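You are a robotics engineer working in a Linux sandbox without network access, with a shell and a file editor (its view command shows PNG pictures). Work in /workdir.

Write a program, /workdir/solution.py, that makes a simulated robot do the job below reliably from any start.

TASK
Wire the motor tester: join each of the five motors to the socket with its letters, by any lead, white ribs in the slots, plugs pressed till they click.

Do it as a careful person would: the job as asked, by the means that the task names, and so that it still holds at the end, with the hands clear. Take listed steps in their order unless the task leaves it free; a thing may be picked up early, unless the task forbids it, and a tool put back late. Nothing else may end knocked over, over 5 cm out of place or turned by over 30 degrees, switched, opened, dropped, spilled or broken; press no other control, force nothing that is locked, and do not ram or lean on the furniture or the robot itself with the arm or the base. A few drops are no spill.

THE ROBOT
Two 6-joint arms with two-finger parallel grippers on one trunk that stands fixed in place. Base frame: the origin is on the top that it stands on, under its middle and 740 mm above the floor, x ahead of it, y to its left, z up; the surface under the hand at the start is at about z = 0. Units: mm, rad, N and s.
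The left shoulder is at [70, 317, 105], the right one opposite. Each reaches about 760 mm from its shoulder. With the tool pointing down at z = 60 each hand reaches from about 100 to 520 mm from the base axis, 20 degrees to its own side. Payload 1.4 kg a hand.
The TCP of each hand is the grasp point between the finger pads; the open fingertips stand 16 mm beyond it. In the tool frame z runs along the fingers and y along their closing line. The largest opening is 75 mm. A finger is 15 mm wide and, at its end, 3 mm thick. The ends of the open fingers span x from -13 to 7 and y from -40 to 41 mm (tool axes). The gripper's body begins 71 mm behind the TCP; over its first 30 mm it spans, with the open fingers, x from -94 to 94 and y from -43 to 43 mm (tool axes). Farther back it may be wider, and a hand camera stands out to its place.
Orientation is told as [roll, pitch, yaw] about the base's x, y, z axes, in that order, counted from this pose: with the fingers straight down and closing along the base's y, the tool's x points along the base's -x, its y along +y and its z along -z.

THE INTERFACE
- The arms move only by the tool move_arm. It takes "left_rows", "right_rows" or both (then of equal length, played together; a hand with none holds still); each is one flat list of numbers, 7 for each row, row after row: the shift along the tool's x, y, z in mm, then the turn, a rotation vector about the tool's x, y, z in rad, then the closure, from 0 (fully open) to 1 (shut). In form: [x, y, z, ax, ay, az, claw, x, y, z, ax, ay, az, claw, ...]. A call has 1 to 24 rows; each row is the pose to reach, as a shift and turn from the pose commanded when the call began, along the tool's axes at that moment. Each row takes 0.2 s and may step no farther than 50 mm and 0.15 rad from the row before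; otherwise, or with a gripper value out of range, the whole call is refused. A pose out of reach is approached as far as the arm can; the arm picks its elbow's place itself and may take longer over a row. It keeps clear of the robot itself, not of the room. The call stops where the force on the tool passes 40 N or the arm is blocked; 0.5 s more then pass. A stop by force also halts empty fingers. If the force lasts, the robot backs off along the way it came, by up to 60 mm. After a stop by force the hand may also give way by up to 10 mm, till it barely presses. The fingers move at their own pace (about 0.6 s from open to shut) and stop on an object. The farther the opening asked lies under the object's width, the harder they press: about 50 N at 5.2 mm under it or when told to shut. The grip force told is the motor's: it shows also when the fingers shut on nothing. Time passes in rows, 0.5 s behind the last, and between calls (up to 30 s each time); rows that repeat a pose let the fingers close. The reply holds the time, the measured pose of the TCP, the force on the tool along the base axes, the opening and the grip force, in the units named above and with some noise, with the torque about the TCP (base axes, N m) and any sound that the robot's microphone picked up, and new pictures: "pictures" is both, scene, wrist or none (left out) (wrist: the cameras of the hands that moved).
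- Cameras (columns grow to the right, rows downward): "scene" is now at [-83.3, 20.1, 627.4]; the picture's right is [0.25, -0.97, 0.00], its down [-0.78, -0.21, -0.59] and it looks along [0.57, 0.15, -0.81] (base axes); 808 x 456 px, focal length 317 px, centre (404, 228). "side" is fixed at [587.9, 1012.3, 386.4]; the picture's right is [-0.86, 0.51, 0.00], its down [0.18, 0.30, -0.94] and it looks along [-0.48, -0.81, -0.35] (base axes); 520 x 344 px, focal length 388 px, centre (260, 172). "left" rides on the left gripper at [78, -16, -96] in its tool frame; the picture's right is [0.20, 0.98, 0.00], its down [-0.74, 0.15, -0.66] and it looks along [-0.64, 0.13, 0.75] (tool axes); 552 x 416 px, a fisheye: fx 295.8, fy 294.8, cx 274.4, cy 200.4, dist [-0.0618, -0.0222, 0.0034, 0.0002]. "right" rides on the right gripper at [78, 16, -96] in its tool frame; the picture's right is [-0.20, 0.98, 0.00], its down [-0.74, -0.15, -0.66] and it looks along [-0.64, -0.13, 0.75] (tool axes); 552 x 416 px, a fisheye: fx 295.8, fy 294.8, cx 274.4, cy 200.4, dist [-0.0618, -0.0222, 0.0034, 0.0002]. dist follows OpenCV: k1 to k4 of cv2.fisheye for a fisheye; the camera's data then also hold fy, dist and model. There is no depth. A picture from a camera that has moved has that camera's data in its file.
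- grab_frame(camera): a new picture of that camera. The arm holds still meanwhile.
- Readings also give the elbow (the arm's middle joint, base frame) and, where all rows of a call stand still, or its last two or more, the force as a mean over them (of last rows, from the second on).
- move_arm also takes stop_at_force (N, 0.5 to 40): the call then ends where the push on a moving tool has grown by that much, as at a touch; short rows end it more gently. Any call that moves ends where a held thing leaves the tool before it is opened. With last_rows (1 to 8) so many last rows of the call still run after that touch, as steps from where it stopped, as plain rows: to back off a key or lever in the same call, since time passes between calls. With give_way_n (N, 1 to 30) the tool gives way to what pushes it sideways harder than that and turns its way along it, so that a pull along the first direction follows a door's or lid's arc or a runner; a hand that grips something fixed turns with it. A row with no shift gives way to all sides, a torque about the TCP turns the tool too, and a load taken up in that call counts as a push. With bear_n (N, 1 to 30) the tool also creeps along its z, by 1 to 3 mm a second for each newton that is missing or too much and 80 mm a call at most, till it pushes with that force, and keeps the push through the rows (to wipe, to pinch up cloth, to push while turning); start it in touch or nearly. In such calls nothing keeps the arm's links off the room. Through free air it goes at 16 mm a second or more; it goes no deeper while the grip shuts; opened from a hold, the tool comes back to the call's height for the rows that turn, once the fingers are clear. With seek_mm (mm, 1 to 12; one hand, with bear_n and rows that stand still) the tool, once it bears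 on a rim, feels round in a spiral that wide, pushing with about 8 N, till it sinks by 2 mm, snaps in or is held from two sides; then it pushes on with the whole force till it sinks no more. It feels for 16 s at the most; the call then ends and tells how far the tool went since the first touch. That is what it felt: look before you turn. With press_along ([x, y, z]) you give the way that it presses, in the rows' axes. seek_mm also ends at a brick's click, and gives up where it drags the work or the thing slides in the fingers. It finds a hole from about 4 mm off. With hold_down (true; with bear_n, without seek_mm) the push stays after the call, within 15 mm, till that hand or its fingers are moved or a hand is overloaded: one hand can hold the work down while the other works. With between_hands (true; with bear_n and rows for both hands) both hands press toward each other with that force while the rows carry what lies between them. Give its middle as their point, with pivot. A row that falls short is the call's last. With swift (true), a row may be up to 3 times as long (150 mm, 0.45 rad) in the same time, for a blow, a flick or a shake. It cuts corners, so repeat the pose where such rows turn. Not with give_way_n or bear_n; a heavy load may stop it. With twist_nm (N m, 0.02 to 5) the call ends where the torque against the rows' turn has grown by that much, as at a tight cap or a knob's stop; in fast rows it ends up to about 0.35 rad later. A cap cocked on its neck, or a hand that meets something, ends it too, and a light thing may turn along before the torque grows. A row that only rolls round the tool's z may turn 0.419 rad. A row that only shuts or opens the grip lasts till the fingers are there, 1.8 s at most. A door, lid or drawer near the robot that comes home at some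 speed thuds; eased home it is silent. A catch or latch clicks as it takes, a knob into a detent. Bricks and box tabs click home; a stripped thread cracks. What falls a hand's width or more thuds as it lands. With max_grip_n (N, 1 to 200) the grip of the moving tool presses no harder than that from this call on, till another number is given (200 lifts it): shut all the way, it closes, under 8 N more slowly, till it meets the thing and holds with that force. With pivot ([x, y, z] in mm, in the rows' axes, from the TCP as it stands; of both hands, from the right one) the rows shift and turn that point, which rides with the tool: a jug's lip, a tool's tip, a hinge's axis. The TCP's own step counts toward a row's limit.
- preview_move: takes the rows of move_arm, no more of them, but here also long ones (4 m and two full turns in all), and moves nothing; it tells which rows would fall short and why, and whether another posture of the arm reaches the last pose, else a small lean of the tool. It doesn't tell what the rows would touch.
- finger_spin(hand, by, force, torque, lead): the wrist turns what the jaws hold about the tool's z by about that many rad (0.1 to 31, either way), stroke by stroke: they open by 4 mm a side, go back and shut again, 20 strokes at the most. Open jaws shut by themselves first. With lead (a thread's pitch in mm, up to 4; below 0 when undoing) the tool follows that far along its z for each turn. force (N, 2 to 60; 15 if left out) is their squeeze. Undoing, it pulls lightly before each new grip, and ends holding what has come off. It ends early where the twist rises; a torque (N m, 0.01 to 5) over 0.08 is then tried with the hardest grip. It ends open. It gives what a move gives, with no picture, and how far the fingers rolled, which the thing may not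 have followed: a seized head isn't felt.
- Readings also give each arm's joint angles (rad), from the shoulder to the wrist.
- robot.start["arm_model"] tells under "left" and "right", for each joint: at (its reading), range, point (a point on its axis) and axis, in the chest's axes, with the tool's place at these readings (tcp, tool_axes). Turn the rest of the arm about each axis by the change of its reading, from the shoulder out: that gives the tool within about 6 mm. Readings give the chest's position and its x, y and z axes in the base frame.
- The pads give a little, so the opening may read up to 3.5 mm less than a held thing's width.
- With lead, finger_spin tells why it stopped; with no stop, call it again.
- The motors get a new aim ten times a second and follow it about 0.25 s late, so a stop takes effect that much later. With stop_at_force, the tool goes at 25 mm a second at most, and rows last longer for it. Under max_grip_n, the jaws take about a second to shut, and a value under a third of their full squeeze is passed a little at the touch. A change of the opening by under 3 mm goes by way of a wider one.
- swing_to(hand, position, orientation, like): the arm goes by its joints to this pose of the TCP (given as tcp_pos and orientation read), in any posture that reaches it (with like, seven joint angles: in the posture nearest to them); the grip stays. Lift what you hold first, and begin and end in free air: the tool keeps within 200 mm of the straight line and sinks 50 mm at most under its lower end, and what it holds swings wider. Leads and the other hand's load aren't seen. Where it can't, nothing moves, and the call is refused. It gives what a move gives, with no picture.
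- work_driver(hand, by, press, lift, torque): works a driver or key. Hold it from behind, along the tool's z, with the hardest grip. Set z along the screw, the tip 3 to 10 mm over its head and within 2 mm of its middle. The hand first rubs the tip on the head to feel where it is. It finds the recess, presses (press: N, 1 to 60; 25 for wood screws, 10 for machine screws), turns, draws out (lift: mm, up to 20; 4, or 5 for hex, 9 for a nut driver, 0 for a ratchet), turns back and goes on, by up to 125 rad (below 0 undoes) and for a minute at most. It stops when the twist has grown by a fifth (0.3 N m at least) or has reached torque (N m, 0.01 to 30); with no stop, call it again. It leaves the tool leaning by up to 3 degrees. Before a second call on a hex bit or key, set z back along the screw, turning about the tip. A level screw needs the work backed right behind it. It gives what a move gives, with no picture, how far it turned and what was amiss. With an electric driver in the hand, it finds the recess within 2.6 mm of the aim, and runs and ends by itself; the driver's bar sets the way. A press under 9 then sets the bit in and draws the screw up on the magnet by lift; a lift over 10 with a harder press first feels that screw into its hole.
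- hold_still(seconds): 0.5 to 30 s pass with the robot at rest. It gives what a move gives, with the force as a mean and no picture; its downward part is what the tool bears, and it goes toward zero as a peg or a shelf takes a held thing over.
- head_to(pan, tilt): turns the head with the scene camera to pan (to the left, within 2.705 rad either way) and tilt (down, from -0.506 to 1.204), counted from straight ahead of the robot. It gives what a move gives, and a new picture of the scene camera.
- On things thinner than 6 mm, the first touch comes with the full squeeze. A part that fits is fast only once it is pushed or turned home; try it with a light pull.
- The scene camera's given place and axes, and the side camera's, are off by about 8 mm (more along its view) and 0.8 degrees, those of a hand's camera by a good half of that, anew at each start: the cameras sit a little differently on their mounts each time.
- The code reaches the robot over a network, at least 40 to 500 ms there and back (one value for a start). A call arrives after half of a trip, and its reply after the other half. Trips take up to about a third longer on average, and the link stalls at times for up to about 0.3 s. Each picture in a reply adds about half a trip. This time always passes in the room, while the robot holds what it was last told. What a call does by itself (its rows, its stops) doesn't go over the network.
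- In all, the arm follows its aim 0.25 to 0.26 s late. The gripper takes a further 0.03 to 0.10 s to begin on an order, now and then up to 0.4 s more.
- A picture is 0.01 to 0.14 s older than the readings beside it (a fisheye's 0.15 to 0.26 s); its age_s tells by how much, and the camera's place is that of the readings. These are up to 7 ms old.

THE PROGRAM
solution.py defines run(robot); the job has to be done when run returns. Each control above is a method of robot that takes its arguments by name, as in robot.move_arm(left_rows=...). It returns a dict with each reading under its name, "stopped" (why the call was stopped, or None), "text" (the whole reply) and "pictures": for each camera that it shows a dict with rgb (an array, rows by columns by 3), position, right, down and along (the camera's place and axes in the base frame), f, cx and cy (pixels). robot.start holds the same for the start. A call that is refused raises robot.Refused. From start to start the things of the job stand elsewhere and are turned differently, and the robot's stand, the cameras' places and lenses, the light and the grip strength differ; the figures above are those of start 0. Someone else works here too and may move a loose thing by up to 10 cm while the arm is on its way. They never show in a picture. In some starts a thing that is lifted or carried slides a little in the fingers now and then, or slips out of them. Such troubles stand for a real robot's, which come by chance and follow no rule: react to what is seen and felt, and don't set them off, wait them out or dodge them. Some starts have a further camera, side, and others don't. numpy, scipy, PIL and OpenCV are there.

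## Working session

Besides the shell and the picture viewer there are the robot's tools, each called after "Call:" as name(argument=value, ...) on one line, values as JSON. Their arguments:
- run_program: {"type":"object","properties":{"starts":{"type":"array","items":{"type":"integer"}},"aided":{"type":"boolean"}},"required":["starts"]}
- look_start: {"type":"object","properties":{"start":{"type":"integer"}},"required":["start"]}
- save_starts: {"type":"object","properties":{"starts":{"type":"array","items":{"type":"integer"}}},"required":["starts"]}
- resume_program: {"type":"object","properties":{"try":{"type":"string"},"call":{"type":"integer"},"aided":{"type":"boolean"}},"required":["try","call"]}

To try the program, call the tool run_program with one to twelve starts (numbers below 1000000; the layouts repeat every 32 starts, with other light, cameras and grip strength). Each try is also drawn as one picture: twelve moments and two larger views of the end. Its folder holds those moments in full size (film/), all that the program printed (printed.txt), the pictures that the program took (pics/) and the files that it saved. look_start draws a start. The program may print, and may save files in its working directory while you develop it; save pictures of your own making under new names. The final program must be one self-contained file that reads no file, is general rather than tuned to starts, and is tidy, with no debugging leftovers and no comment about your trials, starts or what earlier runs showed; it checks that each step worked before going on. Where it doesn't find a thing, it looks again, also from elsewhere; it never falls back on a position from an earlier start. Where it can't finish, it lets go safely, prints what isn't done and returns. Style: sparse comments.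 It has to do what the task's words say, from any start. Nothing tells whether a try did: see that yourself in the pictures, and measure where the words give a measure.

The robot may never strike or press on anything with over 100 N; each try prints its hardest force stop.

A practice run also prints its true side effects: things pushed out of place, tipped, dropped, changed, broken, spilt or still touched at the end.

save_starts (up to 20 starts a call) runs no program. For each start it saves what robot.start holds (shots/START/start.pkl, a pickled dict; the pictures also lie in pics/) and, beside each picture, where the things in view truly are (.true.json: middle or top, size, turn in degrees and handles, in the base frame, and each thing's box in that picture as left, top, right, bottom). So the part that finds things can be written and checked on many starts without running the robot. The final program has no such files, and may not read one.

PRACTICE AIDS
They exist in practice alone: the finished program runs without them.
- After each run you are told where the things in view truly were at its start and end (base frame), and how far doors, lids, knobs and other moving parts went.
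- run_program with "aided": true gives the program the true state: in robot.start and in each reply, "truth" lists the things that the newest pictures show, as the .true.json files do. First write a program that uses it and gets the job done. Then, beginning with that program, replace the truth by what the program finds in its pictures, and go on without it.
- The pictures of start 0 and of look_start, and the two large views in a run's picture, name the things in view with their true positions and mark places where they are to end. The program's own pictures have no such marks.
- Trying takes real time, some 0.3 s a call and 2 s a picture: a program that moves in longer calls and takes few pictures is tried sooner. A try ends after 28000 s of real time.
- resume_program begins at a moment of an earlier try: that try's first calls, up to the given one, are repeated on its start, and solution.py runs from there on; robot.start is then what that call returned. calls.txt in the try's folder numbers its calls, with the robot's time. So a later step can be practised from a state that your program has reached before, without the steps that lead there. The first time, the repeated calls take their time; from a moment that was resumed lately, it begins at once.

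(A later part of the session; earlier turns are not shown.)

```bash
cd /workdir; cat src/s5_plan.py; cat src/dbg.py; cat b.sh L T X
```

```text
# ---------------------------------------------------------------- planning
SOCKET_AXES = axes(np.array([-1.0, 0, 0]), -UP)
WALLS = {side: (np.array([63, side * 161.3, 46]), np.array([0, -side, 0.0])) for side in (1, -1)}
LEDGE = 9.5
FINGERTIP = np.array([6.5, 0, 16])
LEAD_REACH = 270.0
SWINGS = rad(np.arange(-110, 101, 5))
Grasp = namedtuple('Grasp', 'cost tool hold skew')


def fingertips(width):
    """Points on the fingers' last 18 mm."""
    return np.array([[x, side * (width / 2 + y), z] for side in (-1, 1)
                     for z, back, thick in ((16, -4.6, 2.8), (7, -13, 4.4), (-2, -21, 5.9))
                     for x in np.linspace(6.5, back, 3) for y in (0, thick)])


def hand(width):
    """Points on the rest of the hand and its camera."""
    heel = [(-30, -10, 9), (-36, -17, 11), (-43, -25, 14), (-50, -30, 16), (-56, -35, 18), (-66, -39, 20), (-75, -43, 21), (-94, -49, 24)]
    front = [(x, z, thick) for x in (6.5, -15) for z, thick in ((-11, 9), (-21, 13), (-33, 17), (-49, 24))]
    fingers = [[x, side * (width / 2 + y), z] for side in (-1, 1) for x, z, thick in heel + front for y in (0, thick / 2, thick)]
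    palm = [[x, y, -71] for x in np.linspace(-94, 8, 8) for y in np.linspace(-43, 43, 7)]
    body = [[x, y, z] for x in (-94, -43, 8) for y in (-43, 0, 43) for z in (-90, -115, -150, -190)]
    camera = [[x, y, z] for x in (40, 72, 96) for y in (-29, -5) for z in (-94, -120)]
    return np.array(fingers + palm + body + camera, float)


def seated_pose(socket, depth=10.0):
    return pose(SOCKET_AXES, SOCKETS[socket] + (16 - depth) * UP)


class Planner:
    def __init__(self, arm, seated):
        self.arm, self.seated, self.tried = arm, seated, []

    def clearance(self, P, more=()):
        """Least distance of these points from the tester, the seated plugs, the arm's foot and the mast."""
        plugs = [[SOCKETS[s] - (6.3, 8, 0), SOCKETS[s] + (6.3, 8, 22)] for s in self.seated]
        plugs += [[SOCKETS[s] - (8, 8, -22), SOCKETS[s] + (8, 8, 38)] for s in self.seated]
        solids = np.array([*SOLIDS, *plugs, *more])
        d = np.maximum(solids[:, 0] - P[:, None], P[:, None] - solids[:, 1])
        gaps = [(norm(np.maximum(d, 0), axis=-1) + np.minimum(d.max(-1), 0)).min(), P[:, 2].min()]
        mast = self.arm.calibration.base[:3, 3]
        for centre, radius, top in ((self.arm.foot, 45, 130), (mast, 54, 55), (mast, 34, 600)):
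            gaps.append(np.maximum(norm(P[:, :2] - centre[:2], axis=1) - radius, P[:, 2] - top).min())
        return min(gaps)

    def crowding(self, G, width):
        """0 where the hand has ample room, over 1 where it would touch something."""
        P = apply(G, hand(width))
        sign = np.minimum(P[:, 0] - 140 - 0.55 * P[:, 2], 310 - np.abs(P[:, 1])).max()
        return max(0, 1.1 - self.clearance(P) / 12) + np.clip(sign / 60, 0, 0.5)

    def tangle(self, G):
        """0..1: how deep the hand reaches in among the leads that are plugged in."""
        P, depth = apply(G, hand(16)), 0.0
        for colour in set(self.seated.values()):
            ends = [SOCKETS[s][:2] for s, c in self.seated.items() if c == colour]
            gap = norm(P[:, None, :2] - np.linspace(ends[0], ends[-1], 8), axis=-1).min(1)
            depth = max(depth, (np.clip((45 - gap) / 30, 0, 1) * np.clip((185 - P[:, 2]) / 60, 0, 1)).max())
        return depth

    def swings(self, socket, roll):
        """The swings at which a plug held with this roll can be pressed into the socket."""
        good = []
        for swing in rad(np.arange(-24, 25, 4)):
            hold = Hold.by_tail(swing, roll, 8)
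            poses = [seated_pose(socket, d) @ inv(hold.pose) for d in (-15, 10, 28)]
            if all(self.arm.reaches(G) for G in poses) and self.crowding(poses[1], 24) < 0.8:
                good.append(swing)
        return good

    def pivot(self, hold, goal, side):
        """Tool poses that turn the plug against the end motor's side, and the hold to expect; None if there are none.

        The tool rises with the nose on the wall till the fingertips touch that too, and leans over till the swing is right.
        """
        point, inward = WALLS[side]

        def touching(lean):
            R = leaning(inward, lean)
            return pose(R, point + 5 * np.tan(min(lean, 0)) * inward - R @ FINGERTIP)

        def needed_lean(swing):
            x, _, z = hold.swung(swing).tamped().tip - FINGERTIP
            return np.arctan2(-x, z)
        goal = next((s for s in goal + rad(np.arange(0, 40, 2))
                     if needed_lean(s) < rad(35) and self.arm.reaches(touching(needed_lean(s)), 0.05)), None)
        if goal is None or goal > hold.swing:
            return None
        last = needed_lean(goal)
        first = min(np.clip(rad(56) - hold.swing, rad(-16), rad(10)), last)
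        stop = touching(first)
        reach = max(0, (apply(stop, hold.tip) - point) @ inward)
        rise = min(2 + reach * np.tan(np.clip(hold.swing + first - rad(8), 0, 1.4)), apply(stop, hold.tip)[2] - 17, 30)
        arc = [shifted(stop, (u - 1) * rise * UP + (u ** 2.2 - 1) * reach * inward) for u in (0, 0.35, 0.7, 1)]
        return arc, [touching(lean) for lean in np.linspace(first, last, int((last - first) / 0.2) + 2)[1:]], hold.swung(goal).tamped()

    def grasp_pose(self, P, swing, roll, skew):
        """(tool pose, hold, cost) for a plug with the pose P, or None. The fingers turn the plug by the skew as they shut."""
        closing = P[:3, :3] @ rot([0, 0, -roll * np.pi / 2])[:, 1]
        turn = min(rad([0, 4, -4, 8, -8]), key=lambda t: max(0.15, abs((rot(P[:3, 2] * t) @ closing)[2])) + 0.2 * abs(t))
        G = P @ pose(rot([0, 0, turn])) @ inv(Hold.by_tail(swing, roll).pose)
        if -G[2, 2] < np.cos(rad(45)):
            return None
        middle, G = apply(inv(G), P[:3, 3]), pose(rot(skew * UP) @ G[:3, :3], G[:3, 3])
        tips = apply(G, np.r_[fingertips(24), fingertips(16)])
        for lift in np.arange(max(0, 0.2 - tips[:, 2].min()), 9, 0.5):
            if self.clearance(tips - lift * G[:3, 2]) > 0.1:
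                return shifted(G, -lift * G[:3, 2]), Hold(middle + [0, 0, lift], swing, roll), max(0, lift - 4) / 3
        return None

    def grasp(self, P, roll, swings, turned_from=None):
        """The best way to take the plug with one of these swings, or None. At a small swing the palm would push on its lead."""
        found, best = [], None
        for swing, skew in itertools.product(swings, rad([0, 10, -10, 20, -20] if self.seated else [0])):
            option = self.grasp_pose(P, swing, roll, skew)
            if option:
                G, hold, cost = option
                steep = max(0, np.arccos(-G[2, 2]) - rad(20))
                awkward = min(2 * max(0, rad(65) - abs(swing)), 1.2) + 0.8 * max(0, abs(swing) - rad(65))
                failed = sum(np.exp(-norm(untwist(inv(F) @ G) / np.repeat([25, 0.3], 3))) for F in self.tried)
                cost += awkward + 1.5 * steep + 0.4 * (roll % 2) + 6 * skew ** 2 + failed
                turn = 0 if turned_from is None else norm(rotvec(turned_from[:3, :3].T @ G[:3, :3]))
                found.append(Grasp(cost + 1.5 * turn, G, hold, skew))
        for option in sorted(found, key=lambda g: g.cost):
            if best and option.cost > best.cost:
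                break
            G = option.tool
            crowding = self.crowding(G, 26)
            cost = option.cost + crowding + 3 * max(0, crowding - 0.7) + self.tangle(G)
            if crowding < 1 and not (best and cost > best.cost):
                slack = min(self.arm.slack(G) - 0.03, self.arm.slack(shifted(G, 30 * way_out(G))))
                cost += 10 * max(0, 0.06 - slack)
                if slack > 0 and not (best and cost > best.cost):
                    best = option._replace(cost=cost)
        return best

    def choose(self, P, socket):
        """The best grasp, or None. It costs 1.5 more if the plug then has to be turned over, and 5 if it can only be moved."""
        options = []
        for roll in range(4):
            upright = self.swings(socket, roll)
            least, detour = min(upright, default=0), 0.1 * max(0, 5 - len(upright)) if upright else 1.5
            for swings, extra in ((SWINGS[SWINGS > least], detour), (SWINGS[SWINGS <= least], 5)):
                grasp = self.grasp(P, roll, swings)
                options += [grasp._replace(cost=grasp.cost + extra)] if grasp else []
        return min(options, key=lambda g: g.cost, default=None)

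    def lookout(self, p, towards):
        """A tool pose from which the camera sees the point p aslant, from the side `towards` as nearly as may be."""
        mount, points = self.arm.calibration.mount, np.r_[fingertips(70), hand(70)]

        def plain_cost(G):
            sight, (x, y, z) = apply(G, mount[:3, 3]) - p, apply(inv(G @ mount), p)
            aside, high = abs(np.arctan2(x, z)), -np.arctan2(y, z)
            off = 0.1 * aside + max(0, aside - 0.5) + max(0, high - 0.48) + max(0, 0.05 + min(aside, 0.2) - high)
            return norm(sight) / 80 + 5 * off - 3 * unit(sight) @ towards
        poses = [pose(leaning(h, 0), p + height * UP + back * h + side * np.cross(UP, h))
                 for h in map(heading, rad(np.arange(0, 360, 15))) for side in (0, -70, 70)
                 for height, back in ((70, 40), (100, 50), (70, 0), (100, 10), (100, -20), (130, -20))]
        least, best = np.inf, None
        for G in sorted(poses, key=plain_cost):
            if plain_cost(G) > least:
                break
            G = self.arm.eased(G)
            if self.arm.reaches(G, 0.02) and self.clearance(apply(G, points)) > 20:
                line = p + np.linspace(0.08, 0.6, 14)[:, None] * (apply(G, mount[:3, 3]) - p)
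                cost = plain_cost(G) + max(0, 2 - self.clearance(line) / 3) + 2 * self.tangle(G) + 2 * self.crowding(G, 70)
                if cost < least:
                    least, best = cost, G
        return best

    def resting_place(self, hold, anchor, avoid):
        """A tool pose that lays the held plug down across the line to the arm's foot, where it can be taken from either side."""
        here, options = self.arm.tool, []
        side = 1 if hold.swing > rad(20 if hold.roll == 2 else -20) else -1
        lean = side * np.clip(np.pi / 2 - side * hold.swing, rad(-20), rad(22 if side > 0 else 33))
        for x in range(-160, 101, 20):
            for y in range(-320, 321, 20):
                p = np.array([x, y, 0.0])
                span = 200 if anchor is None else norm((p - anchor)[:2])
                if span > LEAD_REACH or abs(y) < 205 and x > -140 and abs(x) > 10:
                    continue
                inward = np.arctan2(*(self.arm.foot - p)[1::-1])
                for turn in rad(90 + 15 * side) * np.array([-1, 1]):
                    h = heading(inward + turn)
                    natural = here[:3, 0] * side if anchor is None else unit((p - anchor) * [1, 1, 0])
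                    near = min([norm((p - o)[:2]) for o in avoid] + [60])
                    cost = (norm((p - here[:3, 3])[:2]) / 200 - side * h @ natural + max(0, 190 - span) / 60
                            + (60 - near) / 15 + 0.7 * (abs(y) < 205) + 1.0 * (abs(y) < 205 and x > -140))
                    options.append((cost, p, h))
        for _, p, h in sorted(options, key=lambda o: o[0])[:300]:
            R = leaning(h, lean)
            G = pose(R, p - R @ hold.middle)
            P = apply(G, np.r_[fingertips(24), apply(hold.pose, np.concatenate(PLUG))])
            G = shifted(G, UP * (0.5 - (P[:, 2] - support(P)).min()))
            if G[2, 3] < 55 and self.crowding(G, 26) < 0.3 and self.arm.reaches(G) and self.arm.reaches(shifted(G, 40 * UP), 0.01):
                return G
        return None


def way_out(G):
    """The steepest way up from a grasp along which neither finger meets the plug."""
    return unit(UP - G[2, 1] * G[:3, 1])


def fits(swing, swings, degrees=5):
    return min(abs(swing - s) for s in swings) < rad(degrees)


def middle_swing(swings):
    """The swing nearest to straight that leaves some room to both sides."""
    low, high = min(swings) + rad(6), max(swings) - rad(6)
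    return np.clip(rad(2), low, high) if low < high else (low + high) / 2

import pickle as _pickle, time as _time
np.set_printoptions(suppress=True,precision=1,linewidth=250)
_log=[]; _snaps=[]; _n=[0]; CAP=1e9
class TimeUp(BaseException): pass
def dbg(*a):
    open('log.txt','a').write(' '.join(str(x) for x in a)+'\n')
def deg(x): return np.degrees(x)
def ncall(): return _n[0]
_read=Arm.read
def _read2(self,reply):
    _read(self,reply); _n[0]+=reply is not self.robot.start
    if reply.get('heard'): dbg('  HEARD',reply['heard'],'call',_n[0])
    if reply['clock']>CAP and self.width>40: raise TimeUp()
Arm.read=_read2
def truths(job,col):
    B=inv(pose(None,np.r_[np.round((job.arm.calibration.board[:2,3]-[297,270])/50)*50+[297,270],0]))
    return [(apply(B,t['centre']),t['yaw'],t['tilt']) for t in job.arm.reply.get('truth',[]) if t['name']==col+' lead plug']
def truth(job,col):
    return ' '.join(f"<{c.round()} y{y:.0f} t{t}>" for c,y,t in truths(job,col))
def true_hold(job,col):
    T=[apply(inv(job.arm.tool),t[0]) for t in truths(job,col)]
    return 'T'+str(min(T,key=norm).round()) if T else ''
def draw(v,P,r=45,s=3,text='',parts=None):
    m=v.pixels(P[:3,3]).round().astype(int); im=cv2.copyMakeBorder(np.ascontiguousarray(v.cam['rgb'][...,::-1]),r,r,r,r,0); m=np.clip(m,0,np.array(v.cam['rgb'].shape[1::-1])-1)
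    t=cv2.resize(im[m[1]:m[1]+2*r,m[0]:m[0]+2*r],None,fx=s,fy=s,interpolation=cv2.INTER_CUBIC); X=v.X@P; t=(255*(t/255.)**.75).astype(np.uint8)
    for V in parts or PLUG+[RELIEF]+[RIB]*int(-X[:3,0]@X[:3,3]>0):
        h=hull(v.cam,apply(X,V)); cv2.polylines(t,[np.int32(((h[1]-m+r+.5)*s-.5)*16)],True,(0,255,255),1,cv2.LINE_AA,4)
    cv2.putText(t,text,(3,14),0,.45,(255,255,255),1); return t
def snap(v,P,text,job,col):
    n=len(_snaps); _snaps.append(n); cv2.imwrite(f'snap{n:03d}.jpg',draw(v,P,s=2,text=f'{n} {text}')); dbg('      snap',n)
    d=dict(n=n,text=text,cam={k:x for k,x in v.cam.items() if k!='rgb'},call=_n[0],C=v.C,bench=v.bench,hidden=v.hidden,P=P,colour=col,truth=truths(job,col),
           tool=job.arm.tool,seen=getattr(job,'seen_tool',None),width=job.arm.width,seated=dict(job.seated),mount=job.arm.calibration.mount,clock=job.arm.reply['clock'])
    _pickle.dump(d,open('views.pkl','ab'))
def finish(job):
    print('seated',len(job.seated),'t',job.arm.reply['clock']); dbg('END seated',len(job.seated),'t',job.arm.reply['clock'])
    job.robot.grab_frame(camera='scene')
    try: job.robot.grab_frame(camera='side')
    except Exception: pass
#!/bin/bash
# dev build: parts + debug helpers + stdin
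cd /workdir; cat src/s[0-9]*.py src/dbg.py - > solution.py
#!/bin/bash
python3 lg3.py "$@" | sed 's/; the comm[^!]*//g; s/ pivg-\?[0-9]*//g; s/(T[-0-9,]*)//g; s/ n\.[0-9]*//g; s/ down\[[^]]*\]/ /g; s/ wall\[[^]]*\]-\?[0-9]* / w/g; s/ F[0-9]\b//g; s/ t-\?[0-9]\b//g; s/ f-\?[0-9]*\.[0-9]//g; s/OK\[[^]]*\]/OK/g; s/ rise[-0-9]*\/0\.[6-9][0-9]*//g' | cut -c1-${W:-260}
#!/bin/bash
# only the steps that were not clean
W=2000 ./L "$@" | python3 -c "
import sys,re
for l in sys.stdin:
    l=l.rstrip()
    if l.startswith('###') or '!!' in l or 'NO' in l or 'END' in l or 'None' in l or len(re.findall(' wt',l))>1 or 'thr' in l and 'POP' in l and 0:
        l=re.sub(r'stopped in row \d+ \(left hand\): ','',l); l=re.sub(r'short [\d.]+ [^[]*','short',l); l=re.sub(r' laid \[.*?\] T\[.*?\]','',l); l=re.sub(r'(mS? )+',lambda m:'m%d%s '%(m[0].count('m'),'S'*('S' in m[0])),l); l=re.sub(r'H-?\d+,-?\d+s','s',l)
        print(l[:${W:-300}])
"
#!/bin/bash
python3 lgx.py $1 $2 $3 $4 | sed 's/np.float[0-9]*//g' | tr '\n' '|' | sed 's/|snap/ #/g' | tr '|' '\n' | python3 -c "
import sys,re,numpy as np
last=None
for l in sys.stdin:
    T=re.findall(r'<\[.*?>',l)
    if len(T)>1:
        prev=globals().get('prev',[]); keep=[t for t in T if not re.search(r'\[5[56] -?1[34]\d (69|70)\]',t)] or T[:1]
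        for t in T:
            if t not in keep: l=l.replace(t,'')
    l=re.sub(r' w [\d.]+ [\d.]+','',l); print(re.sub(' +',' ',l.strip())[:160])
"
```

```bash
cd /workdir; cat src/s4_arm.py
```

```text
# ---------------------------------------------------------------- the arm
JOINTS = [0, 1, 3, 4, 5, 6]
FRICTION = np.array([5.0, 9.0, 10.0, 7.0, 7.0, 7.0]) / 1000
STIFFNESS = np.array([80.0, 80, 80, 10, 10, 10]) * 1000
MASSES = [(1, 0.8), (1, 0.4), (2, 0.5), (2, 0.4), (3, 0.4), (5, 0.9)]
AHEAD = np.array([0, 0.45, 1.26, 1.45, np.pi / 2, 0])
LEAST_BEND, MOST_RECLINE = 0.6, 0.9


class Chain:
    """The left arm's kinematics as its motors read them, in the base frame."""

    def __init__(self, start):
        model, chest = start['arm_model']['left'], np.array(start['chest position'], float)
        self.zero, self.range, self.points, self.axes = (np.array(model[k], float)[JOINTS] for k in ('at', 'range', 'point', 'axis'))
        self.points += chest
        self.axes /= norm(self.axes, axis=1, keepdims=True)
        self.tool = pose(axes(np.array(model['tool_axes'][0]), model['tool_axes'][2]), chest + model['tcp'])

    def links(self, q):
        M, A, P = np.eye(4), [], []
        for axis, point, angle in zip(self.axes, self.points, q - self.zero):
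            A.append(M[:3, :3] @ axis)
            P.append(M[:3, :3] @ point + M[:3, 3])
            R = rot(axis * angle)
            M = M @ pose(R, point - R @ point)
        return M @ self.tool, np.array(A), np.array(P)

    def forward(self, q):
        return self.links(q)[0]

    def inverse(self, G, q):
        """Joint angles near q that give G, whatever the joints' ranges; None if there are none."""
        for _ in range(40):
            M, A, P = self.links(q)
            miss = np.r_[(G[:3, 3] - M[:3, 3]) / 200, rotvec(G[:3, :3] @ M[:3, :3].T)]
            if np.abs(miss).max() < 1e-4:
                return q
            J = np.vstack([np.cross(A, M[:3, 3] - P).T / 200, A.T])
            step = np.linalg.solve(J.T @ J + 1e-4 * np.eye(6), J.T @ miss)
            q = q + step * min(1, 0.5 / np.abs(step).max())
        return None

    def seed(self, G):
        """Joint angles to start the search for G from."""
        out = np.arctan2(*(G[:3, 3] - self.points[0])[1::-1])
        return np.array([-out, 0.2, 1.9, 1.2, np.pi / 2, (np.arctan2(G[1, 0], G[0, 0]) - out) % (2 * np.pi) - np.pi])

    def room(self, q):
        """How much nearer (mm) the hand may come to its own arm and that arm's foot."""
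        M, _, (base, shoulder, elbow, *_) = self.links(q)
        lens, bracket, palm = apply(M, [[78, -16, -96], [55, -16, -120], [-30, 0, -50]])
        foot = base * [1, 1, 0]
        return min(norm(lens - shoulder) - 70, from_segment(bracket, shoulder, elbow) - 84,
                   from_segment(palm, foot, foot + 105 * UP) - 129, from_segment(palm, foot + [0, -60, 40], foot + [0, 60, 40]) - 118)

    def slack(self, q):
        """Distance of the joints from their nearest stop, from a nearly straight elbow and from leaning far back."""
        return min((q - self.range[:, 0]).min(), (self.range[:, 1] - q).min(), q[..., 2].min() - LEAST_BEND,
                   q[..., 1].min() + MOST_RECLINE)

    def load(self, q):
        """Rough torque of the arm's own weight at each joint."""
        M, A, P = self.links(q)
        centres = [(P[1] + P[2]) / 2, P[2], (P[2] + P[3]) / 2, P[3], P[4], apply(M, [0, 0, -110])]
        levers = np.array(centres)[:, None] - P
        weights = np.array([[m * (k <= last) for k in range(6)] for last, m in MASSES]) * 9.81e-3
        return (weights * (levers[..., 0] * A[:, 1] - levers[..., 1] * A[:, 0])).sum(0)


class Calibration:
    """Where the tool and its camera truly are, fitted to the hand camera's views of the tester.

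    Unknowns: the base's pose, the joints' offsets, their sag under load and the camera's mount.
    """
    MEAN = np.r_[0, 0, 0, 0, -0.018, 0, np.zeros(6), 0.001, 0.003, 0.007, 0.015, np.zeros(6)]
    SPREAD = np.r_[20, 12, 5, 0.008, 0.008, 0.03, 0.01, 0.015, 0.025, 0.07, 0.035, 0.035,
                   0.0005, 0.002, 0.005, 0.006, 0.8, 0.8, 0.8, 0.007, 0.007, 0.007]
    SCATTER = np.diag(np.repeat([0.5, 0.0025], 3) ** 2)

    def __init__(self, chain, board, mount):
        self.chain, self.board, self.first_mount, self.views = chain, board, mount, []
        self.adopt(np.zeros(len(self.MEAN)))

    def unpack(self, x):
        mount = self.first_mount @ pose(rot(x[19:22]))
        return inv(self.board) @ twist(x[:6]), x[6:12], np.r_[0, x[12:16], 0], shifted(mount, x[16:19])

    def adopt(self, x):
        self.x = x
        self.base, self.offsets, self.sag, self.mount = self.unpack(x)
        self.zeroing = (self.chain.forward(AHEAD) - inv(self.base) @ self.tool(AHEAD))[:3, 3] * [1, 1, 0]

    def tool(self, q):
        return self.base @ self.chain.forward(q + self.offsets + self.sag * self.chain.load(q))

    def joints(self, G):
        G = inv(self.base) @ G
        true = self.chain.inverse(G, self.chain.seed(G))
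        return None if true is None else true - self.offsets - self.sag * self.chain.load(true - self.offsets)

    def postures(self, G):
        """The angles for G as they are read and as the joints truly take them; None if there are none.

        They differ, for the readings are shifted so as to agree with the tool's place straight ahead of the arm.
        """
        q = self.joints(G)
        true = None if q is None else self.chain.inverse(shifted(inv(self.base) @ G, self.zeroing), q + self.offsets)
        return None if true is None else np.array([q, true])

    def add(self, q, X, information):
        values, vectors = np.linalg.eigh(information @ np.linalg.inv(np.eye(6) + self.SCATTER @ information))
        self.views.append((q, self.chain.load(q), inv(X), (vectors * np.sqrt(np.maximum(values, 0))).T))
        self.views = self.views[:8] + self.views[8:][-24:]

        def residual(x):
            base, offsets, sag, mount = self.unpack(x)
            misses = [root @ untwist(inv(base @ self.chain.forward(q + offsets + sag * load) @ mount) @ seen)
                      for q, load, seen, root in self.views]
            return np.r_[np.ravel(misses), (x - self.MEAN) / self.SPREAD]
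        few = len(self.views) < 5
        self.adopt(gauss_newton(residual, self.x, 6 * len(self.views), 30 if few else 3, 4 if few else 1)[0])


class Blocked(Exception):
    """The arm was stopped or could not get where it was sent."""


class Arm:
    def __init__(self, robot, board):
        self.robot, self.chain, self.clicks, self.pops = robot, Chain(robot.start), 0, 0
        self.read(robot.start)
        self.command, self.claw = self.q, 1 - min(self.width, 75) / 75
        self.lag = np.array([-FRICTION, FRICTION])
        mount = inv(self.chain.forward(self.q)) @ camera_pose(robot.start['pictures']['left'])
        self.calibration = Calibration(self.chain, board, mount)
        self.synchronise()

    def read(self, reply):
        R = Rotation.from_euler('xyz', reply['left_orientation']).as_matrix() @ np.diag([-1.0, 1, -1])
        q = np.array(reply['left_joint angles'])[JOINTS]
        exact = self.chain.inverse(pose(R, reply['left_tcp_pos']), q)
        self.q = q if exact is None else exact
        self.width, self.reply = reply['left_grip_width'], reply
        self.picture = reply['pictures'].get('left')
        self.clicks += str(reply.get('heard')).count('snap')
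        self.pops += str(reply.get('heard')).count('pop')

    def synchronise(self):
        """Make the commanded pose, from which rows count, the one that was last read."""
        self.command, out = self.q, unit((self.chain.forward(self.q)[:3, 3] - self.chain.points[0]) * [1, 1, 0])
        for shift in (0 * UP, 5 * (UP + out), 20 * (UP + out), 50 * UP):
            G = shifted(self.chain.forward(self.q), shift)
            q = self.chain.inverse(G, self.q)
            try:
                self.read(self.robot.swing_to(hand='left', position=G[:3, 3].tolist(), orientation=self.reply['left_orientation'],
                                              like=self.reply['left_joint angles']))
                self.command = self.q if q is None else q
                return
            except self.robot.Refused:
                dbg('swing refused')
                continue

    @property
    def tool(self):
        return self.calibration.tool(self.q)

    @property
    def foot(self):
        return apply(self.calibration.base, self.chain.points[0]) * [1, 1, 0]

    def slack(self, G):
        """How far (rad) the arm is from its limits with the tool at G; below 0 if it can't get there."""
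        Q = self.calibration.postures(G)
        return -1 if Q is None or self.chain.room(Q[0]) < 0 else self.chain.slack(Q)

    def reaches(self, G, slack=0.03):
        return self.slack(G) > slack

    def eased(self, G):
        """A pose near G that the arm can take."""
        for _ in range(40):
            Q, out = self.calibration.postures(G), unit((G[:3, 3] - self.foot) * [1, 1, 0])
            if (apply(G, [0, 0, -200]) - self.foot) @ out < 300 and (Q is None or Q[:, 1].min() < -0.6):
                G = shifted(G, 10 * out)
                continue
            if Q is None or Q[:, 2].min() < LEAST_BEND + 0.04:
                G = pose(rot(np.cross(out, UP) * 0.08) @ G[:3, :3], G[:3, 3] - 6 * out)
                continue
            over, room = Q[:, 3].max() - self.chain.range[3, 1], self.chain.room(Q[0])
            if over > -0.035:
                G = pose(rot(np.cross(out, UP) * (0.6 * over + 0.03)) @ G[:3, :3], G[:3, 3])
            elif room < 4:
                G = shifted(G, out * (8 - room))
            else:
                break
        return G

    def follow(self, path, width=None, look=False, rest=0, **options):
        """Run through these joint angles."""
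        if width is not None:
            self.claw = 1 - min(width, 75) / 75
        path = list(path) + [path[-1]] * (rest + 2 * look)
        while path:
            part, path = path[:24], path[24:]
            back = inv(self.chain.forward(self.command))
            rows = [float(v) for q in part for v in (*untwist(back @ self.chain.forward(q)), self.claw)]
            self.read(self.robot.move_arm(left_rows=rows, pictures='wrist' if look and not path else 'none', **options))
            self.command = part[-1]
            if self.reply['stopped'] or 'out of reach' in self.reply['text']:
                stopped, picture = self.reply['stopped'], self.picture
                short = norm((self.chain.forward(self.q) - self.chain.forward(self.command))[:3, 3])
                dbg('  short', short, stopped, self.tool[:3, 3])
                self.synchronise()
                self.picture = picture
                if stopped or short > 18:
                    raise Blocked(stopped or 'out of reach')

    def between(self, a, b, step=35.0, turn=0.13):
        """Joint angles from a to b, close enough to each other to be rows."""
        n = 1
        while True:
            path = [a + (b - a) * k / n for k in range(n + 1)]
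            poses = [self.chain.forward(q) for q in path]
            moves = np.array([untwist(inv(u) @ v) for u, v in zip(poses, poses[1:])])
            over = max(norm(moves[:, :3], axis=1).max() / step, norm(moves[:, 3:], axis=1).max() / turn)
            if over <= 1:
                return path[1:]
            n = max(n + 1, int(n * over))

    def aim(self, q, start, force):
        """The command that brings the soft joints from `start` to rest at q, with the fingertips exerting this force."""
        M, A, P = self.chain.links(q + self.calibration.offsets)
        torque = np.cross(A, apply(M, [0, 0, 30]) - P) @ (force @ self.calibration.base[:3, :3])
        rising = np.clip((q - start) / 0.003 + 0.5, 0, 1)
        return self.within(q + (1 - rising) * self.lag[0] + rising * self.lag[1] + torque / STIFFNESS)

    def within(self, q):
        return np.clip(q, self.chain.range[:, 0] + 0.004, self.chain.range[:, 1] - 0.004)

    def go(self, poses, step=35.0, turn=0.13, forces=None, free=True, **options):
        """Move through these poses of the tool; step and turn, per row, may be given for each of them.

        A move that ends in free air tells how far each joint trails its command.
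        """
        path, last, n, ways = [self.command], self.q, len(poses), np.zeros(6)
        for G, force, s, t in zip(poses, np.zeros((n, 3)) if forces is None else forces, *np.broadcast_arrays(step, turn, range(n))[:2]):
            q = self.calibration.joints(G)
            if q is None or norm(q - self.within(q)) > 0.1:
                raise Blocked('out of reach')
            path += self.between(path[-1], self.aim(q, last, force), s, t)
            last, ways = q, q - last
        self.follow(path[1:], **options)
        dbg('    go', 'q', (self.q * 1000).round(), 'way', (ways * 1000).round(), 'lag', ((self.command - self.q) * 1000).round(1), 'err', (self.tool - poses[-1])[:3, 3], 'F' * (forces is not None))
        if free and forces is None:
            for k, sign in enumerate((-1, 1)):
                lag = sign * np.clip(sign * (self.command - self.q), 0.3 * FRICTION, 4 * FRICTION)
                self.lag[k] = np.where(sign * ways > 0.002, lag, self.lag[k])

    def settle(self, G, tolerance, free=True):
        for _ in range(2):
            if norm(apply(self.tool, [0, 0, 12]) - apply(G, [0, 0, 12])) > tolerance:
                self.go([G], step=5, free=free)

    def creep(self, G, lag=None):
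        """Come down to G with each joint turning the same way every time, and look; gives how far the joints trail."""
        q, above = (self.calibration.joints(M) for M in (G, shifted(G, 7 * UP)))
        if q is None or above is None:
            raise Blocked('out of reach')
        way = np.where(q > above - 0.002, 1, -1)
        end = q + (np.where(way > 0, self.lag[1], self.lag[0]) if lag is None else lag)
        back = end - way * (np.maximum(np.abs(q - above), 0.01) + 2.2 * FRICTION)
        self.follow(self.between(self.command, self.within(back), 12) + self.between(self.within(back), self.within(end), 5), look=True)
        dbg('    creep', 'lag', ((self.command - self.q) * 1000).round(1), 'err', (self.tool - G)[:3, 3])
        return self.command - self.q if lag is None else (self.command - self.q + lag) / 2

    def sink(self, depth, **options):
        """Lower the command by this much."""
        q, below = (self.calibration.joints(shifted(self.tool, -d * UP)) for d in (0, depth))
        self.follow(self.between(self.command, self.within(self.command + below - q), 4), **options)

    def route(self, G, height):
        """Poses that lead up from here, across at this height, and to above G."""
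        ends = [self.eased(shifted(M, UP * max(0, height - M[2, 3]))) for M in (self.tool, G)]
        a, b = (self.calibration.joints(M) for M in ends)
        if a is None or b is None:
            raise Blocked('out of reach')
        n = int(np.abs(b - a).max() / 0.45) + 1
        across = [self.calibration.tool(a + (b - a) * k / n) for k in range(1, n)]
        return [ends[0]] + [self.eased(shifted(M, UP * max(0, height - M[2, 3]))) for M in across] + [ends[1]]

    def travel(self, G, height, **options):
        poses = self.route(G, height)
        self.go(poses + [G], step=[45] * len(poses) + [25], turn=0.14, **options)

    def grip(self, width, **options):
        self.follow([self.command], width=width, rest=1, **options)
```

```bash
cd /workdir; cat src/s3_plug.py
```

```text
# ---------------------------------------------------------------- plugs and fingers
PLUG = [block((-6.3, 6.3), (-8.05, 8.05), (-16, 6), 1.25), block((-4.1, 4.1), (-6.9, 6.9), (6, 16), 0.4),
        block((0, 5.7), (-1.6, 1.6), (6, 16))]
RELIEF = block((-3.2, 3.2), (-3.2, 3.2), (-26, -16), 1.75)
RIB = np.array([[6.35, y, z] for y in (-1.83, 1.83) for z in (-14.75, 5.2)])

def finger(width, side, sections=((16, -4.6, 2.76), (-2, -20.8, 5.9))):
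    return np.array([[x, side * (width / 2 + y), z] for z, back, thick in sections for x in (6.55, back) for y in (0.1, thick)])

def finger_hulls(cam, X, width, sides=(-1, 1)):
    return [hull(cam, apply(X, finger(width, side, sections))) for side in sides
            for sections in (((16, -4.6, 2.76), (-2, -20.8, 5.9)), ((-2, -20.8, 5.9), (-55, -55, 26)))]

def fit_fingers(cam, rgb, X, width, bench):
    """Pose of the tool in the camera's frame from the outlines of the fingertips, and the share of them found."""
    image = rgb.astype(np.float32)
    dark = np.clip((0.5 - image[..., 0] / bench[0]) / 0.15 + 0.5, 0, 1).astype(np.float32)
    def edge_points(X, side):
        P, N = outline(cam, X, [finger(width, side)], step=1.5)
        return P[P[:, 2] > -1.9], N[P[:, 2] > -1.9]
    shifts = np.stack(np.meshgrid(np.arange(-28, 29.0), np.arange(-28, 29.0)), -1).reshape(-1, 1, 2)
    tips, seen = np.array([[6.5, side * (width / 2 + 1), 14] for side in (-1, 1)]), []
    for side, tip in zip((-1, 1), tips):
        P, N = edge_points(X, side)
        U = project(cam, apply(X, P))
        score = (sample(dark, U - 1.5 * N + shifts) - sample(dark, U + 2 * N + shifts)).mean(1)
        seen.append(project(cam, apply(X, tip)) + shifts[score.argmax(), 0])
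    place = lambda x: pose(rot(x[3:]), np.zeros(3)) @ X @ pose(p=x[:3])
    prior = lambda x: x * [0.05, 0.05, 0.05, 60, 60, 60]
    x = gauss_newton(lambda x: np.r_[(project(cam, apply(place(x), tips)) - seen).ravel(), prior(x) * 3], np.zeros(6), 0, 1)[0]
    for reach in (4, 2, 2):
        P, N = (np.concatenate(v) for v in zip(*[edge_points(place(x), side) for side in (-1, 1)]))
        U = project(cam, apply(place(x), P))
        at, strength = find_edges(image, dark, U, N, reach)
        k = strength > 0.5
        E = (U + at[:, None] * N)[k]
        x, r, _ = gauss_newton(lambda x: np.r_[((project(cam, apply(place(x), P[k])) - E) * N[k]).sum(1), prior(x)], x, k.sum(), 0.5)
    return place(x), (np.abs(r[:-6]) < 0.6).sum() / len(P)


class View:
    """A picture with the pose of its camera and the outlines of what hides part of it."""

    def __init__(self, cam, C, bench, hidden=()):
        self.cam, self.C, self.X, self.bench, self.hidden = cam, C, inv(C), bench, hidden
        self.image, self.likes = cam['rgb'].astype(np.float32), {}

    def like(self, colour):
        if colour not in self.likes:
            self.likes[colour] = likeness(self.image, colour, self.bench).astype(np.float32)
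        return self.likes[colour]

    def pixels(self, P):
        return project(self.cam, apply(self.X, P))

    def shows(self, p):
        """Whether the point is well within the picture and not behind a finger."""
        u = self.pixels(p)
        return norm(u - [self.cam['cx'], self.cam['cy']]) < 260 and 20 < u[1] < 290 and all(outside(h, u) > 10 for h in self.hidden)

    def patches(self, colour):
        """Where patches of this colour and of about a plug's size are, if they lie on something; the likeliest first."""
        mask = cv2.morphologyEx(np.uint8(self.like(colour) > 0.5), cv2.MORPH_OPEN, np.ones((3, 3), np.uint8))
        mask = cv2.morphologyEx(mask, cv2.MORPH_CLOSE, np.ones((9, 9), np.uint8))
        _, _, stats, centres = cv2.connectedComponentsWithStats(mask)
        found = []
        for area, centre in zip(stats[1:, cv2.CC_STAT_AREA], centres[1:]):
            eye, d = self.C[:3, 3], self.C[:3, :3] @ ray(self.cam, centre)
            if area < 25 or d[2] > -0.3:
                continue
            line = eye + np.arange(60.0, 700, 2)[:, None] * d
            p = line[np.argmax(line[:, 2] < support(line) + 8)]
            size = area * (norm(p - eye) / self.cam['f']) ** 2
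            if 80 < size < 1500:
                found.append((abs(np.log(size / 480)), p))
        return [p for _, p in sorted(found, key=lambda f: f[0])]

    def plug_edges(self, colour, P, reach):
        """Points on the outlines of the plug, its rib and its lead's root; their normals, their pixels, and whether they grow."""
        X, like, found = self.X @ P, self.like(colour), []
        facing = -X[:3, :3].T @ unit(X[:3, 3])
        marks = [([RIB], min(reach, 3))] * int(facing[0] > 0.3) + [([RELIEF], reach)] * int(facing[2] < -0.25)
        body = hull(self.cam, apply(X, PLUG[0]))
        for parts, span in [(PLUG, reach)] + marks:
            points, N = outline(self.cam, X, parts, self.hidden, 2.0 if parts[0] is not RELIEF else 1.0)
            if len(points):
                U, whole = project(self.cam, apply(X, points)), parts is PLUG
                at, strength = find_edges(self.image, like if whole else 1 - like, U, N, span)
                keep = (strength > 0.35) & (whole | (outside(body, U + N) < 0))
                found.append(np.c_[points, N, U + at[:, None] * N, np.full(len(at), whole)][keep])
        return np.concatenate(found + [np.zeros((0, 8))])

    def plug_match(self, colour, P):
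        """0..1: how well the picture shows a plug of this colour with the pose P."""
        X, S = self.X @ P, 3
        U = project(self.cam, apply(X, np.concatenate(PLUG + [RELIEF])))
        low, high = np.maximum(U.min(0) - 6, 0).astype(int), np.minimum(U.max(0) + 7, self.image.shape[1::-1]).astype(int)
        if (high - low).min() < 8:
            return 0.0

        def mask(outlines):
            m = np.zeros(((high - low) * S)[::-1], np.uint8)
            for U in outlines:
                cv2.fillConvexPoly(m, np.int32(((U - low + 0.5) * S - 0.5) * 16), 255, shift=4)
            return cv2.resize(m, tuple(high - low), interpolation=cv2.INTER_AREA) / 255.0
        body, rib, relief = (mask(hull(self.cam, apply(X, V))[1] for V in parts) for parts in (PLUG, [RIB], [RELIEF]))
        rib *= -X[:3, 0] @ apply(X, RIB[0]) > 0
        if X[:3, 2] @ apply(X, [0, 0, -16]) > 0:
            body *= 1 - relief
        relief *= 1 - body
        shown = 1 - mask(h[1] for h in self.hidden)
        box = slice(low[1], high[1]), slice(low[0], high[0])
        like, want = self.like(colour)[box] * shown, body * (1 - rib) * shown
        near = cv2.dilate(np.uint8(body > 0.5), np.ones((9, 9), np.uint8))
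        light = self.image[box].max(-1) / self.bench[0]
        cable = (light < 0.4) & (like < 0.5)
        weight = (near + 2 * cv2.dilate(rib, np.ones((3, 3)))) * np.minimum(np.clip(light / 0.08 - 1, 0.2, 1), 1 - 0.5 * cable)
        overlap = (np.minimum(like, want) * weight).sum() / ((np.maximum(like, want) * weight).sum() + 20)
        return overlap * (0.85 + 0.15 * (((light < 0.42) * relief * shown).sum() + 2) / ((relief * shown).sum() + 4))

    def rib_evidence(self, colour, P):
        """Above 0 if the white rib shows where the pose P has it, below 0 if it should and doesn't."""
        X = self.X @ P
        facing = -X[:3, 0] @ unit(apply(X, [6.3, 0, -5]))
        U = project(self.cam, apply(X, [[[6.3, y, z] for z in np.linspace(-13, 3, 9)] for y in (0, -4.6, 4.6)]))
        shown = np.all([outside(h, U[0]) > 1 for h in self.hidden] + [np.ones(9, bool)], 0)
        if facing < 0.15 or shown.sum() < 4:
            return 0.0
        I = sample(self.image, U)[:, shown]
        pale = I.min(-1) / (I.max(-1) + 4)
        brighter = I[0].min(-1) > I[1:].min((0, 2)) + 4
        return min(1, (facing - 0.15) / 0.25) * (np.mean(np.clip((pale[0] - pale[1:].min(0)) / 0.25, 0, 1) * brighter) - 0.5)


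def fit_plug(views, colour, place, x, prior, reaches=(6, 3, 2, 2)):
    """Fit x so that a plug with the pose place(x) lies on its edges in the views. Gives x and how well it matches.

    The first view counts as exact; the others may be off by a pixel or two.
    """
    n = len(x)
    x = np.r_[x, np.zeros(2 * len(views) - 1)]

    def poses(x):
        P = place(x[:n])
        return [P] + [shifted(P, v.C[:3, :2] @ d) for v, d in zip(views[1:], x[n + 1:].reshape(-1, 2))]
    for reach in reaches:
        edges = [v.plug_edges(colour, P, reach) for v, P in zip(views, poses(x))]
        count = sum(len(e) for e in edges)
        if count < 10:
            return x[:n], 0.0

        def residual(x):
            gaps = [((v.pixels(apply(P, e[:, :3])) - e[:, 5:7]) * e[:, 3:5]).sum(1) + x[n] * e[:, 7]
                    for v, P, e in zip(views, poses(x), edges)]
            return np.concatenate(gaps + [prior(x[:n]), x[n:n + 1] * 3, x[n + 1:] * 1.5])
        x = gauss_newton(residual, x, count, 0.25 * reach, 2)[0]
    matches, ribs = zip(*[(v.plug_match(colour, P), v.rib_evidence(colour, P)) for v, P in zip(views, poses(x))])
    return x[:n], np.mean(matches) + 0.12 * np.mean(ribs) + 0.05 * max(0, *ribs)


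SKIN = np.concatenate([V[:8] + t * (V[8:] - V[:8]) for V in PLUG[:2] for t in (0, 0.33, 0.67, 1)])


def height_over_support(P):
    points = apply(P, SKIN)
    return (points[:, 2] - support(points, 2)).min()


def slid(view, P, height):
    """The pose P moved along the line of sight to this height."""
    d = P[:3, 3] - view.C[:3, 3]
    return shifted(P, d * (height - P[2, 3]) / d[2])


def refit_plug(views, colour, P, stiffness=(0.02, 0.02, 0.02, 2, 2, 2), contact=0.6, reaches=(6, 3, 2, 2), afloat=0.0):
    """The best pose near P. Pictures tell distance poorly, so the plug is drawn toward what it would lie on."""
    floor = support(apply(P, SKIN), 2) + afloat

    def prior(x):
        gap = (apply(P @ twist(x), SKIN)[:, 2] - floor).min()
        return np.r_[x * stiffness, contact * 8 * np.tanh(gap / 8) if gap > 0 else contact * gap]
    x, match = fit_plug(views, colour, lambda x: P @ twist(x), np.zeros(6), prior, reaches)
    P = P @ twist(x)
    return P, match - 0.4 * max(0, P[2, 2] - 0.25)


def rolled(P, angle):
    return P @ pose(rot([0, 0, angle]))


def guess_plug(view, colour, p):
    """A few poses, with different axes, that suit the patch at p."""
    guesses = [pose(rot([0, 0, yaw]) @ rot([0, dip, 0]) @ axes(UP, [1, 0, 0]) @ rot([0, 0, roll]), p)
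               for yaw in rad(np.arange(0, 360, 20)) for dip in rad([0, 30, 60]) for roll in rad([0, 90])]
    guesses = [slid(view, P, P[2, 3] - np.clip(height_over_support(P), -14, 9)) for P in guesses]
    guesses.sort(key=lambda P: -view.plug_match(colour, P))
    guesses = guesses[:6] + [P @ pose(rot([np.pi, 0, 0])) for P in guesses[:2]]
    fits = sorted((refit_plug([view], colour, P, reaches=(6, 3, 2)) for P in guesses), key=lambda f: -f[1])
    return distinct_axes(fits)


def distinct_axes(fits):
    kept = []
    for P, match in fits:
        if match > fits[0][1] - 0.12 and all(P[:3, 2] @ Q[:3, 2] < np.cos(rad(18)) for Q in kept):
            kept.append(P)
    return kept[:3]


def identify_plug(views, colour, guesses):
    """Poses near these, with any roll, and how well each matches the views; the best first."""
    fits = [refit_plug(views, colour, P, reaches=(7, 4, 2)) for P in guesses] if len(views) > 1 else [(P, 0) for P in guesses]
    fits = sorted(fits, key=lambda f: -f[1])[:2]
    fits = [refit_plug(views, colour, rolled(P, roll), reaches=(4, 2, 2))
            for k, (P, _) in enumerate(fits) for roll in rad(np.arange(0, 360, 90 if k else 45))]
    return sorted(fits, key=lambda f: -f[1])


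def plain_to_see(views, colour, fits):
    """Whether the best of these fits has its rib in sight and no rival."""
    P, match = fits[0]
    rival = max([m for Q, m in fits if norm(rotvec(P[:3, :3].T @ Q[:3, :3])) > rad(40)], default=0)
    return match > max(0.7, rival + 0.04) and max(v.rib_evidence(colour, P) for v in views) > 0.2


class Hold:
    """How a plug sits between the fingers: its middle, its swing about the closing line, and its roll in quarter turns."""
    HINGES = np.array([[2.5, 0.0, -15.3], [4.2, 0.0, -15.3]] * 2)
    SLIDE = np.array([2.0, 0.0, -2.5])

    def __init__(self, middle, swing, roll):
        self.middle, self.swing, self.roll = np.array(middle, float), swing, roll
        self.pose = pose(rot([0, swing, 0]) @ rot([0, 0, roll * np.pi / 2]), middle)
        self.nose = apply(self.pose, [0, 0, 16])
        self.tip = self.middle + rot([0, swing, 0]) @ [(5.7, 6.9, 4.1, 6.9)[roll], 0, 16]
        self.width = 12.6 if roll % 2 else 16.1

    @classmethod
    def by_tail(cls, swing, roll, depth=4.0):
        """The hold from which the plug turns upright into the middle of the pads."""
        side = np.clip(swing / rad(30), -1, 1)
        return cls([2 * max(side, 0) - 1, 0, depth] - rot([0, swing, 0]) @ (cls.HINGES[roll] * [side, 0, 1]), swing, roll)

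    def nearby(self, slides=(0, -4, 4), swings=(0,)):
        """Holds into which this one may have slipped."""
        return [Hold(self.swung(self.swing + s).middle + [d, 0, 0], self.swing + s, self.roll) for d in slides for s in swings]

    def tilted(self, turns):
        """Holds with the nose where it is, and the swing greater by these turns."""
        return [Hold(self.nose - rot([0, self.swing + t, 0]) @ [0, 0, 16], self.swing + t, self.roll) for t in turns]

    def at_range(self, eye, distance):
        """The hold that looks like this one from the eye, with the nose at this distance."""
        return Hold(self.middle - self.nose + eye + distance * unit(self.nose - eye), self.swing, self.roll)

    def swung(self, swing):
        """The hold after a push on the nose: the plug turns about its tail, and slides a little."""
        turn = swing - self.swing
        hinge = self.middle + rot([0, self.swing, 0]) @ self.HINGES[self.roll]
        return Hold(hinge + rot([0, turn, 0]) @ (self.middle - hinge) + min(turn, 0) * self.SLIDE, swing, self.roll)

    def tamped(self):
        """The hold after the upright plug is pushed up into the middle of the pads."""
        return Hold(self.middle + max(0, self.middle[2] - 20) * np.array([0.15, 0, -1]), self.swing, self.roll)


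def fit_hold(view, colour, guesses):
    """The best hold near any of these, from a view in the tool's frame, and how well it matches.

    A plug that lies across the line of sight hardly shows its swing, so there the guess counts for more.
    """
    fits = []
    for g in guesses:
        stiffness = [0.05, 1.5, 2.0, 80 if g.swing > rad(35) else 8, 10, 10]

        def place(x):
            R = rot([0, g.swing + x[3], 0]) @ rot([x[4], 0, 0]) @ rot([0, 0, g.roll * np.pi / 2 + x[5]])
            return pose(R, (g.middle - 12 * g.pose[:3, 2]) * [1, 0, 1] + x[:3] + 12 * R[:, 2])
        x, match = fit_plug([view], colour, place, np.zeros(6), lambda x: x * stiffness)
        swing = g.swing + x[3]
        fits.append((Hold(apply(place(x), [0, 0, 16]) - rot([0, swing, 0]) @ [0, 0, 16], swing, g.roll), match))
    return max(fits, key=lambda f: f[1] - 0.12 * abs(f[0].swing - guesses[0].swing))
```

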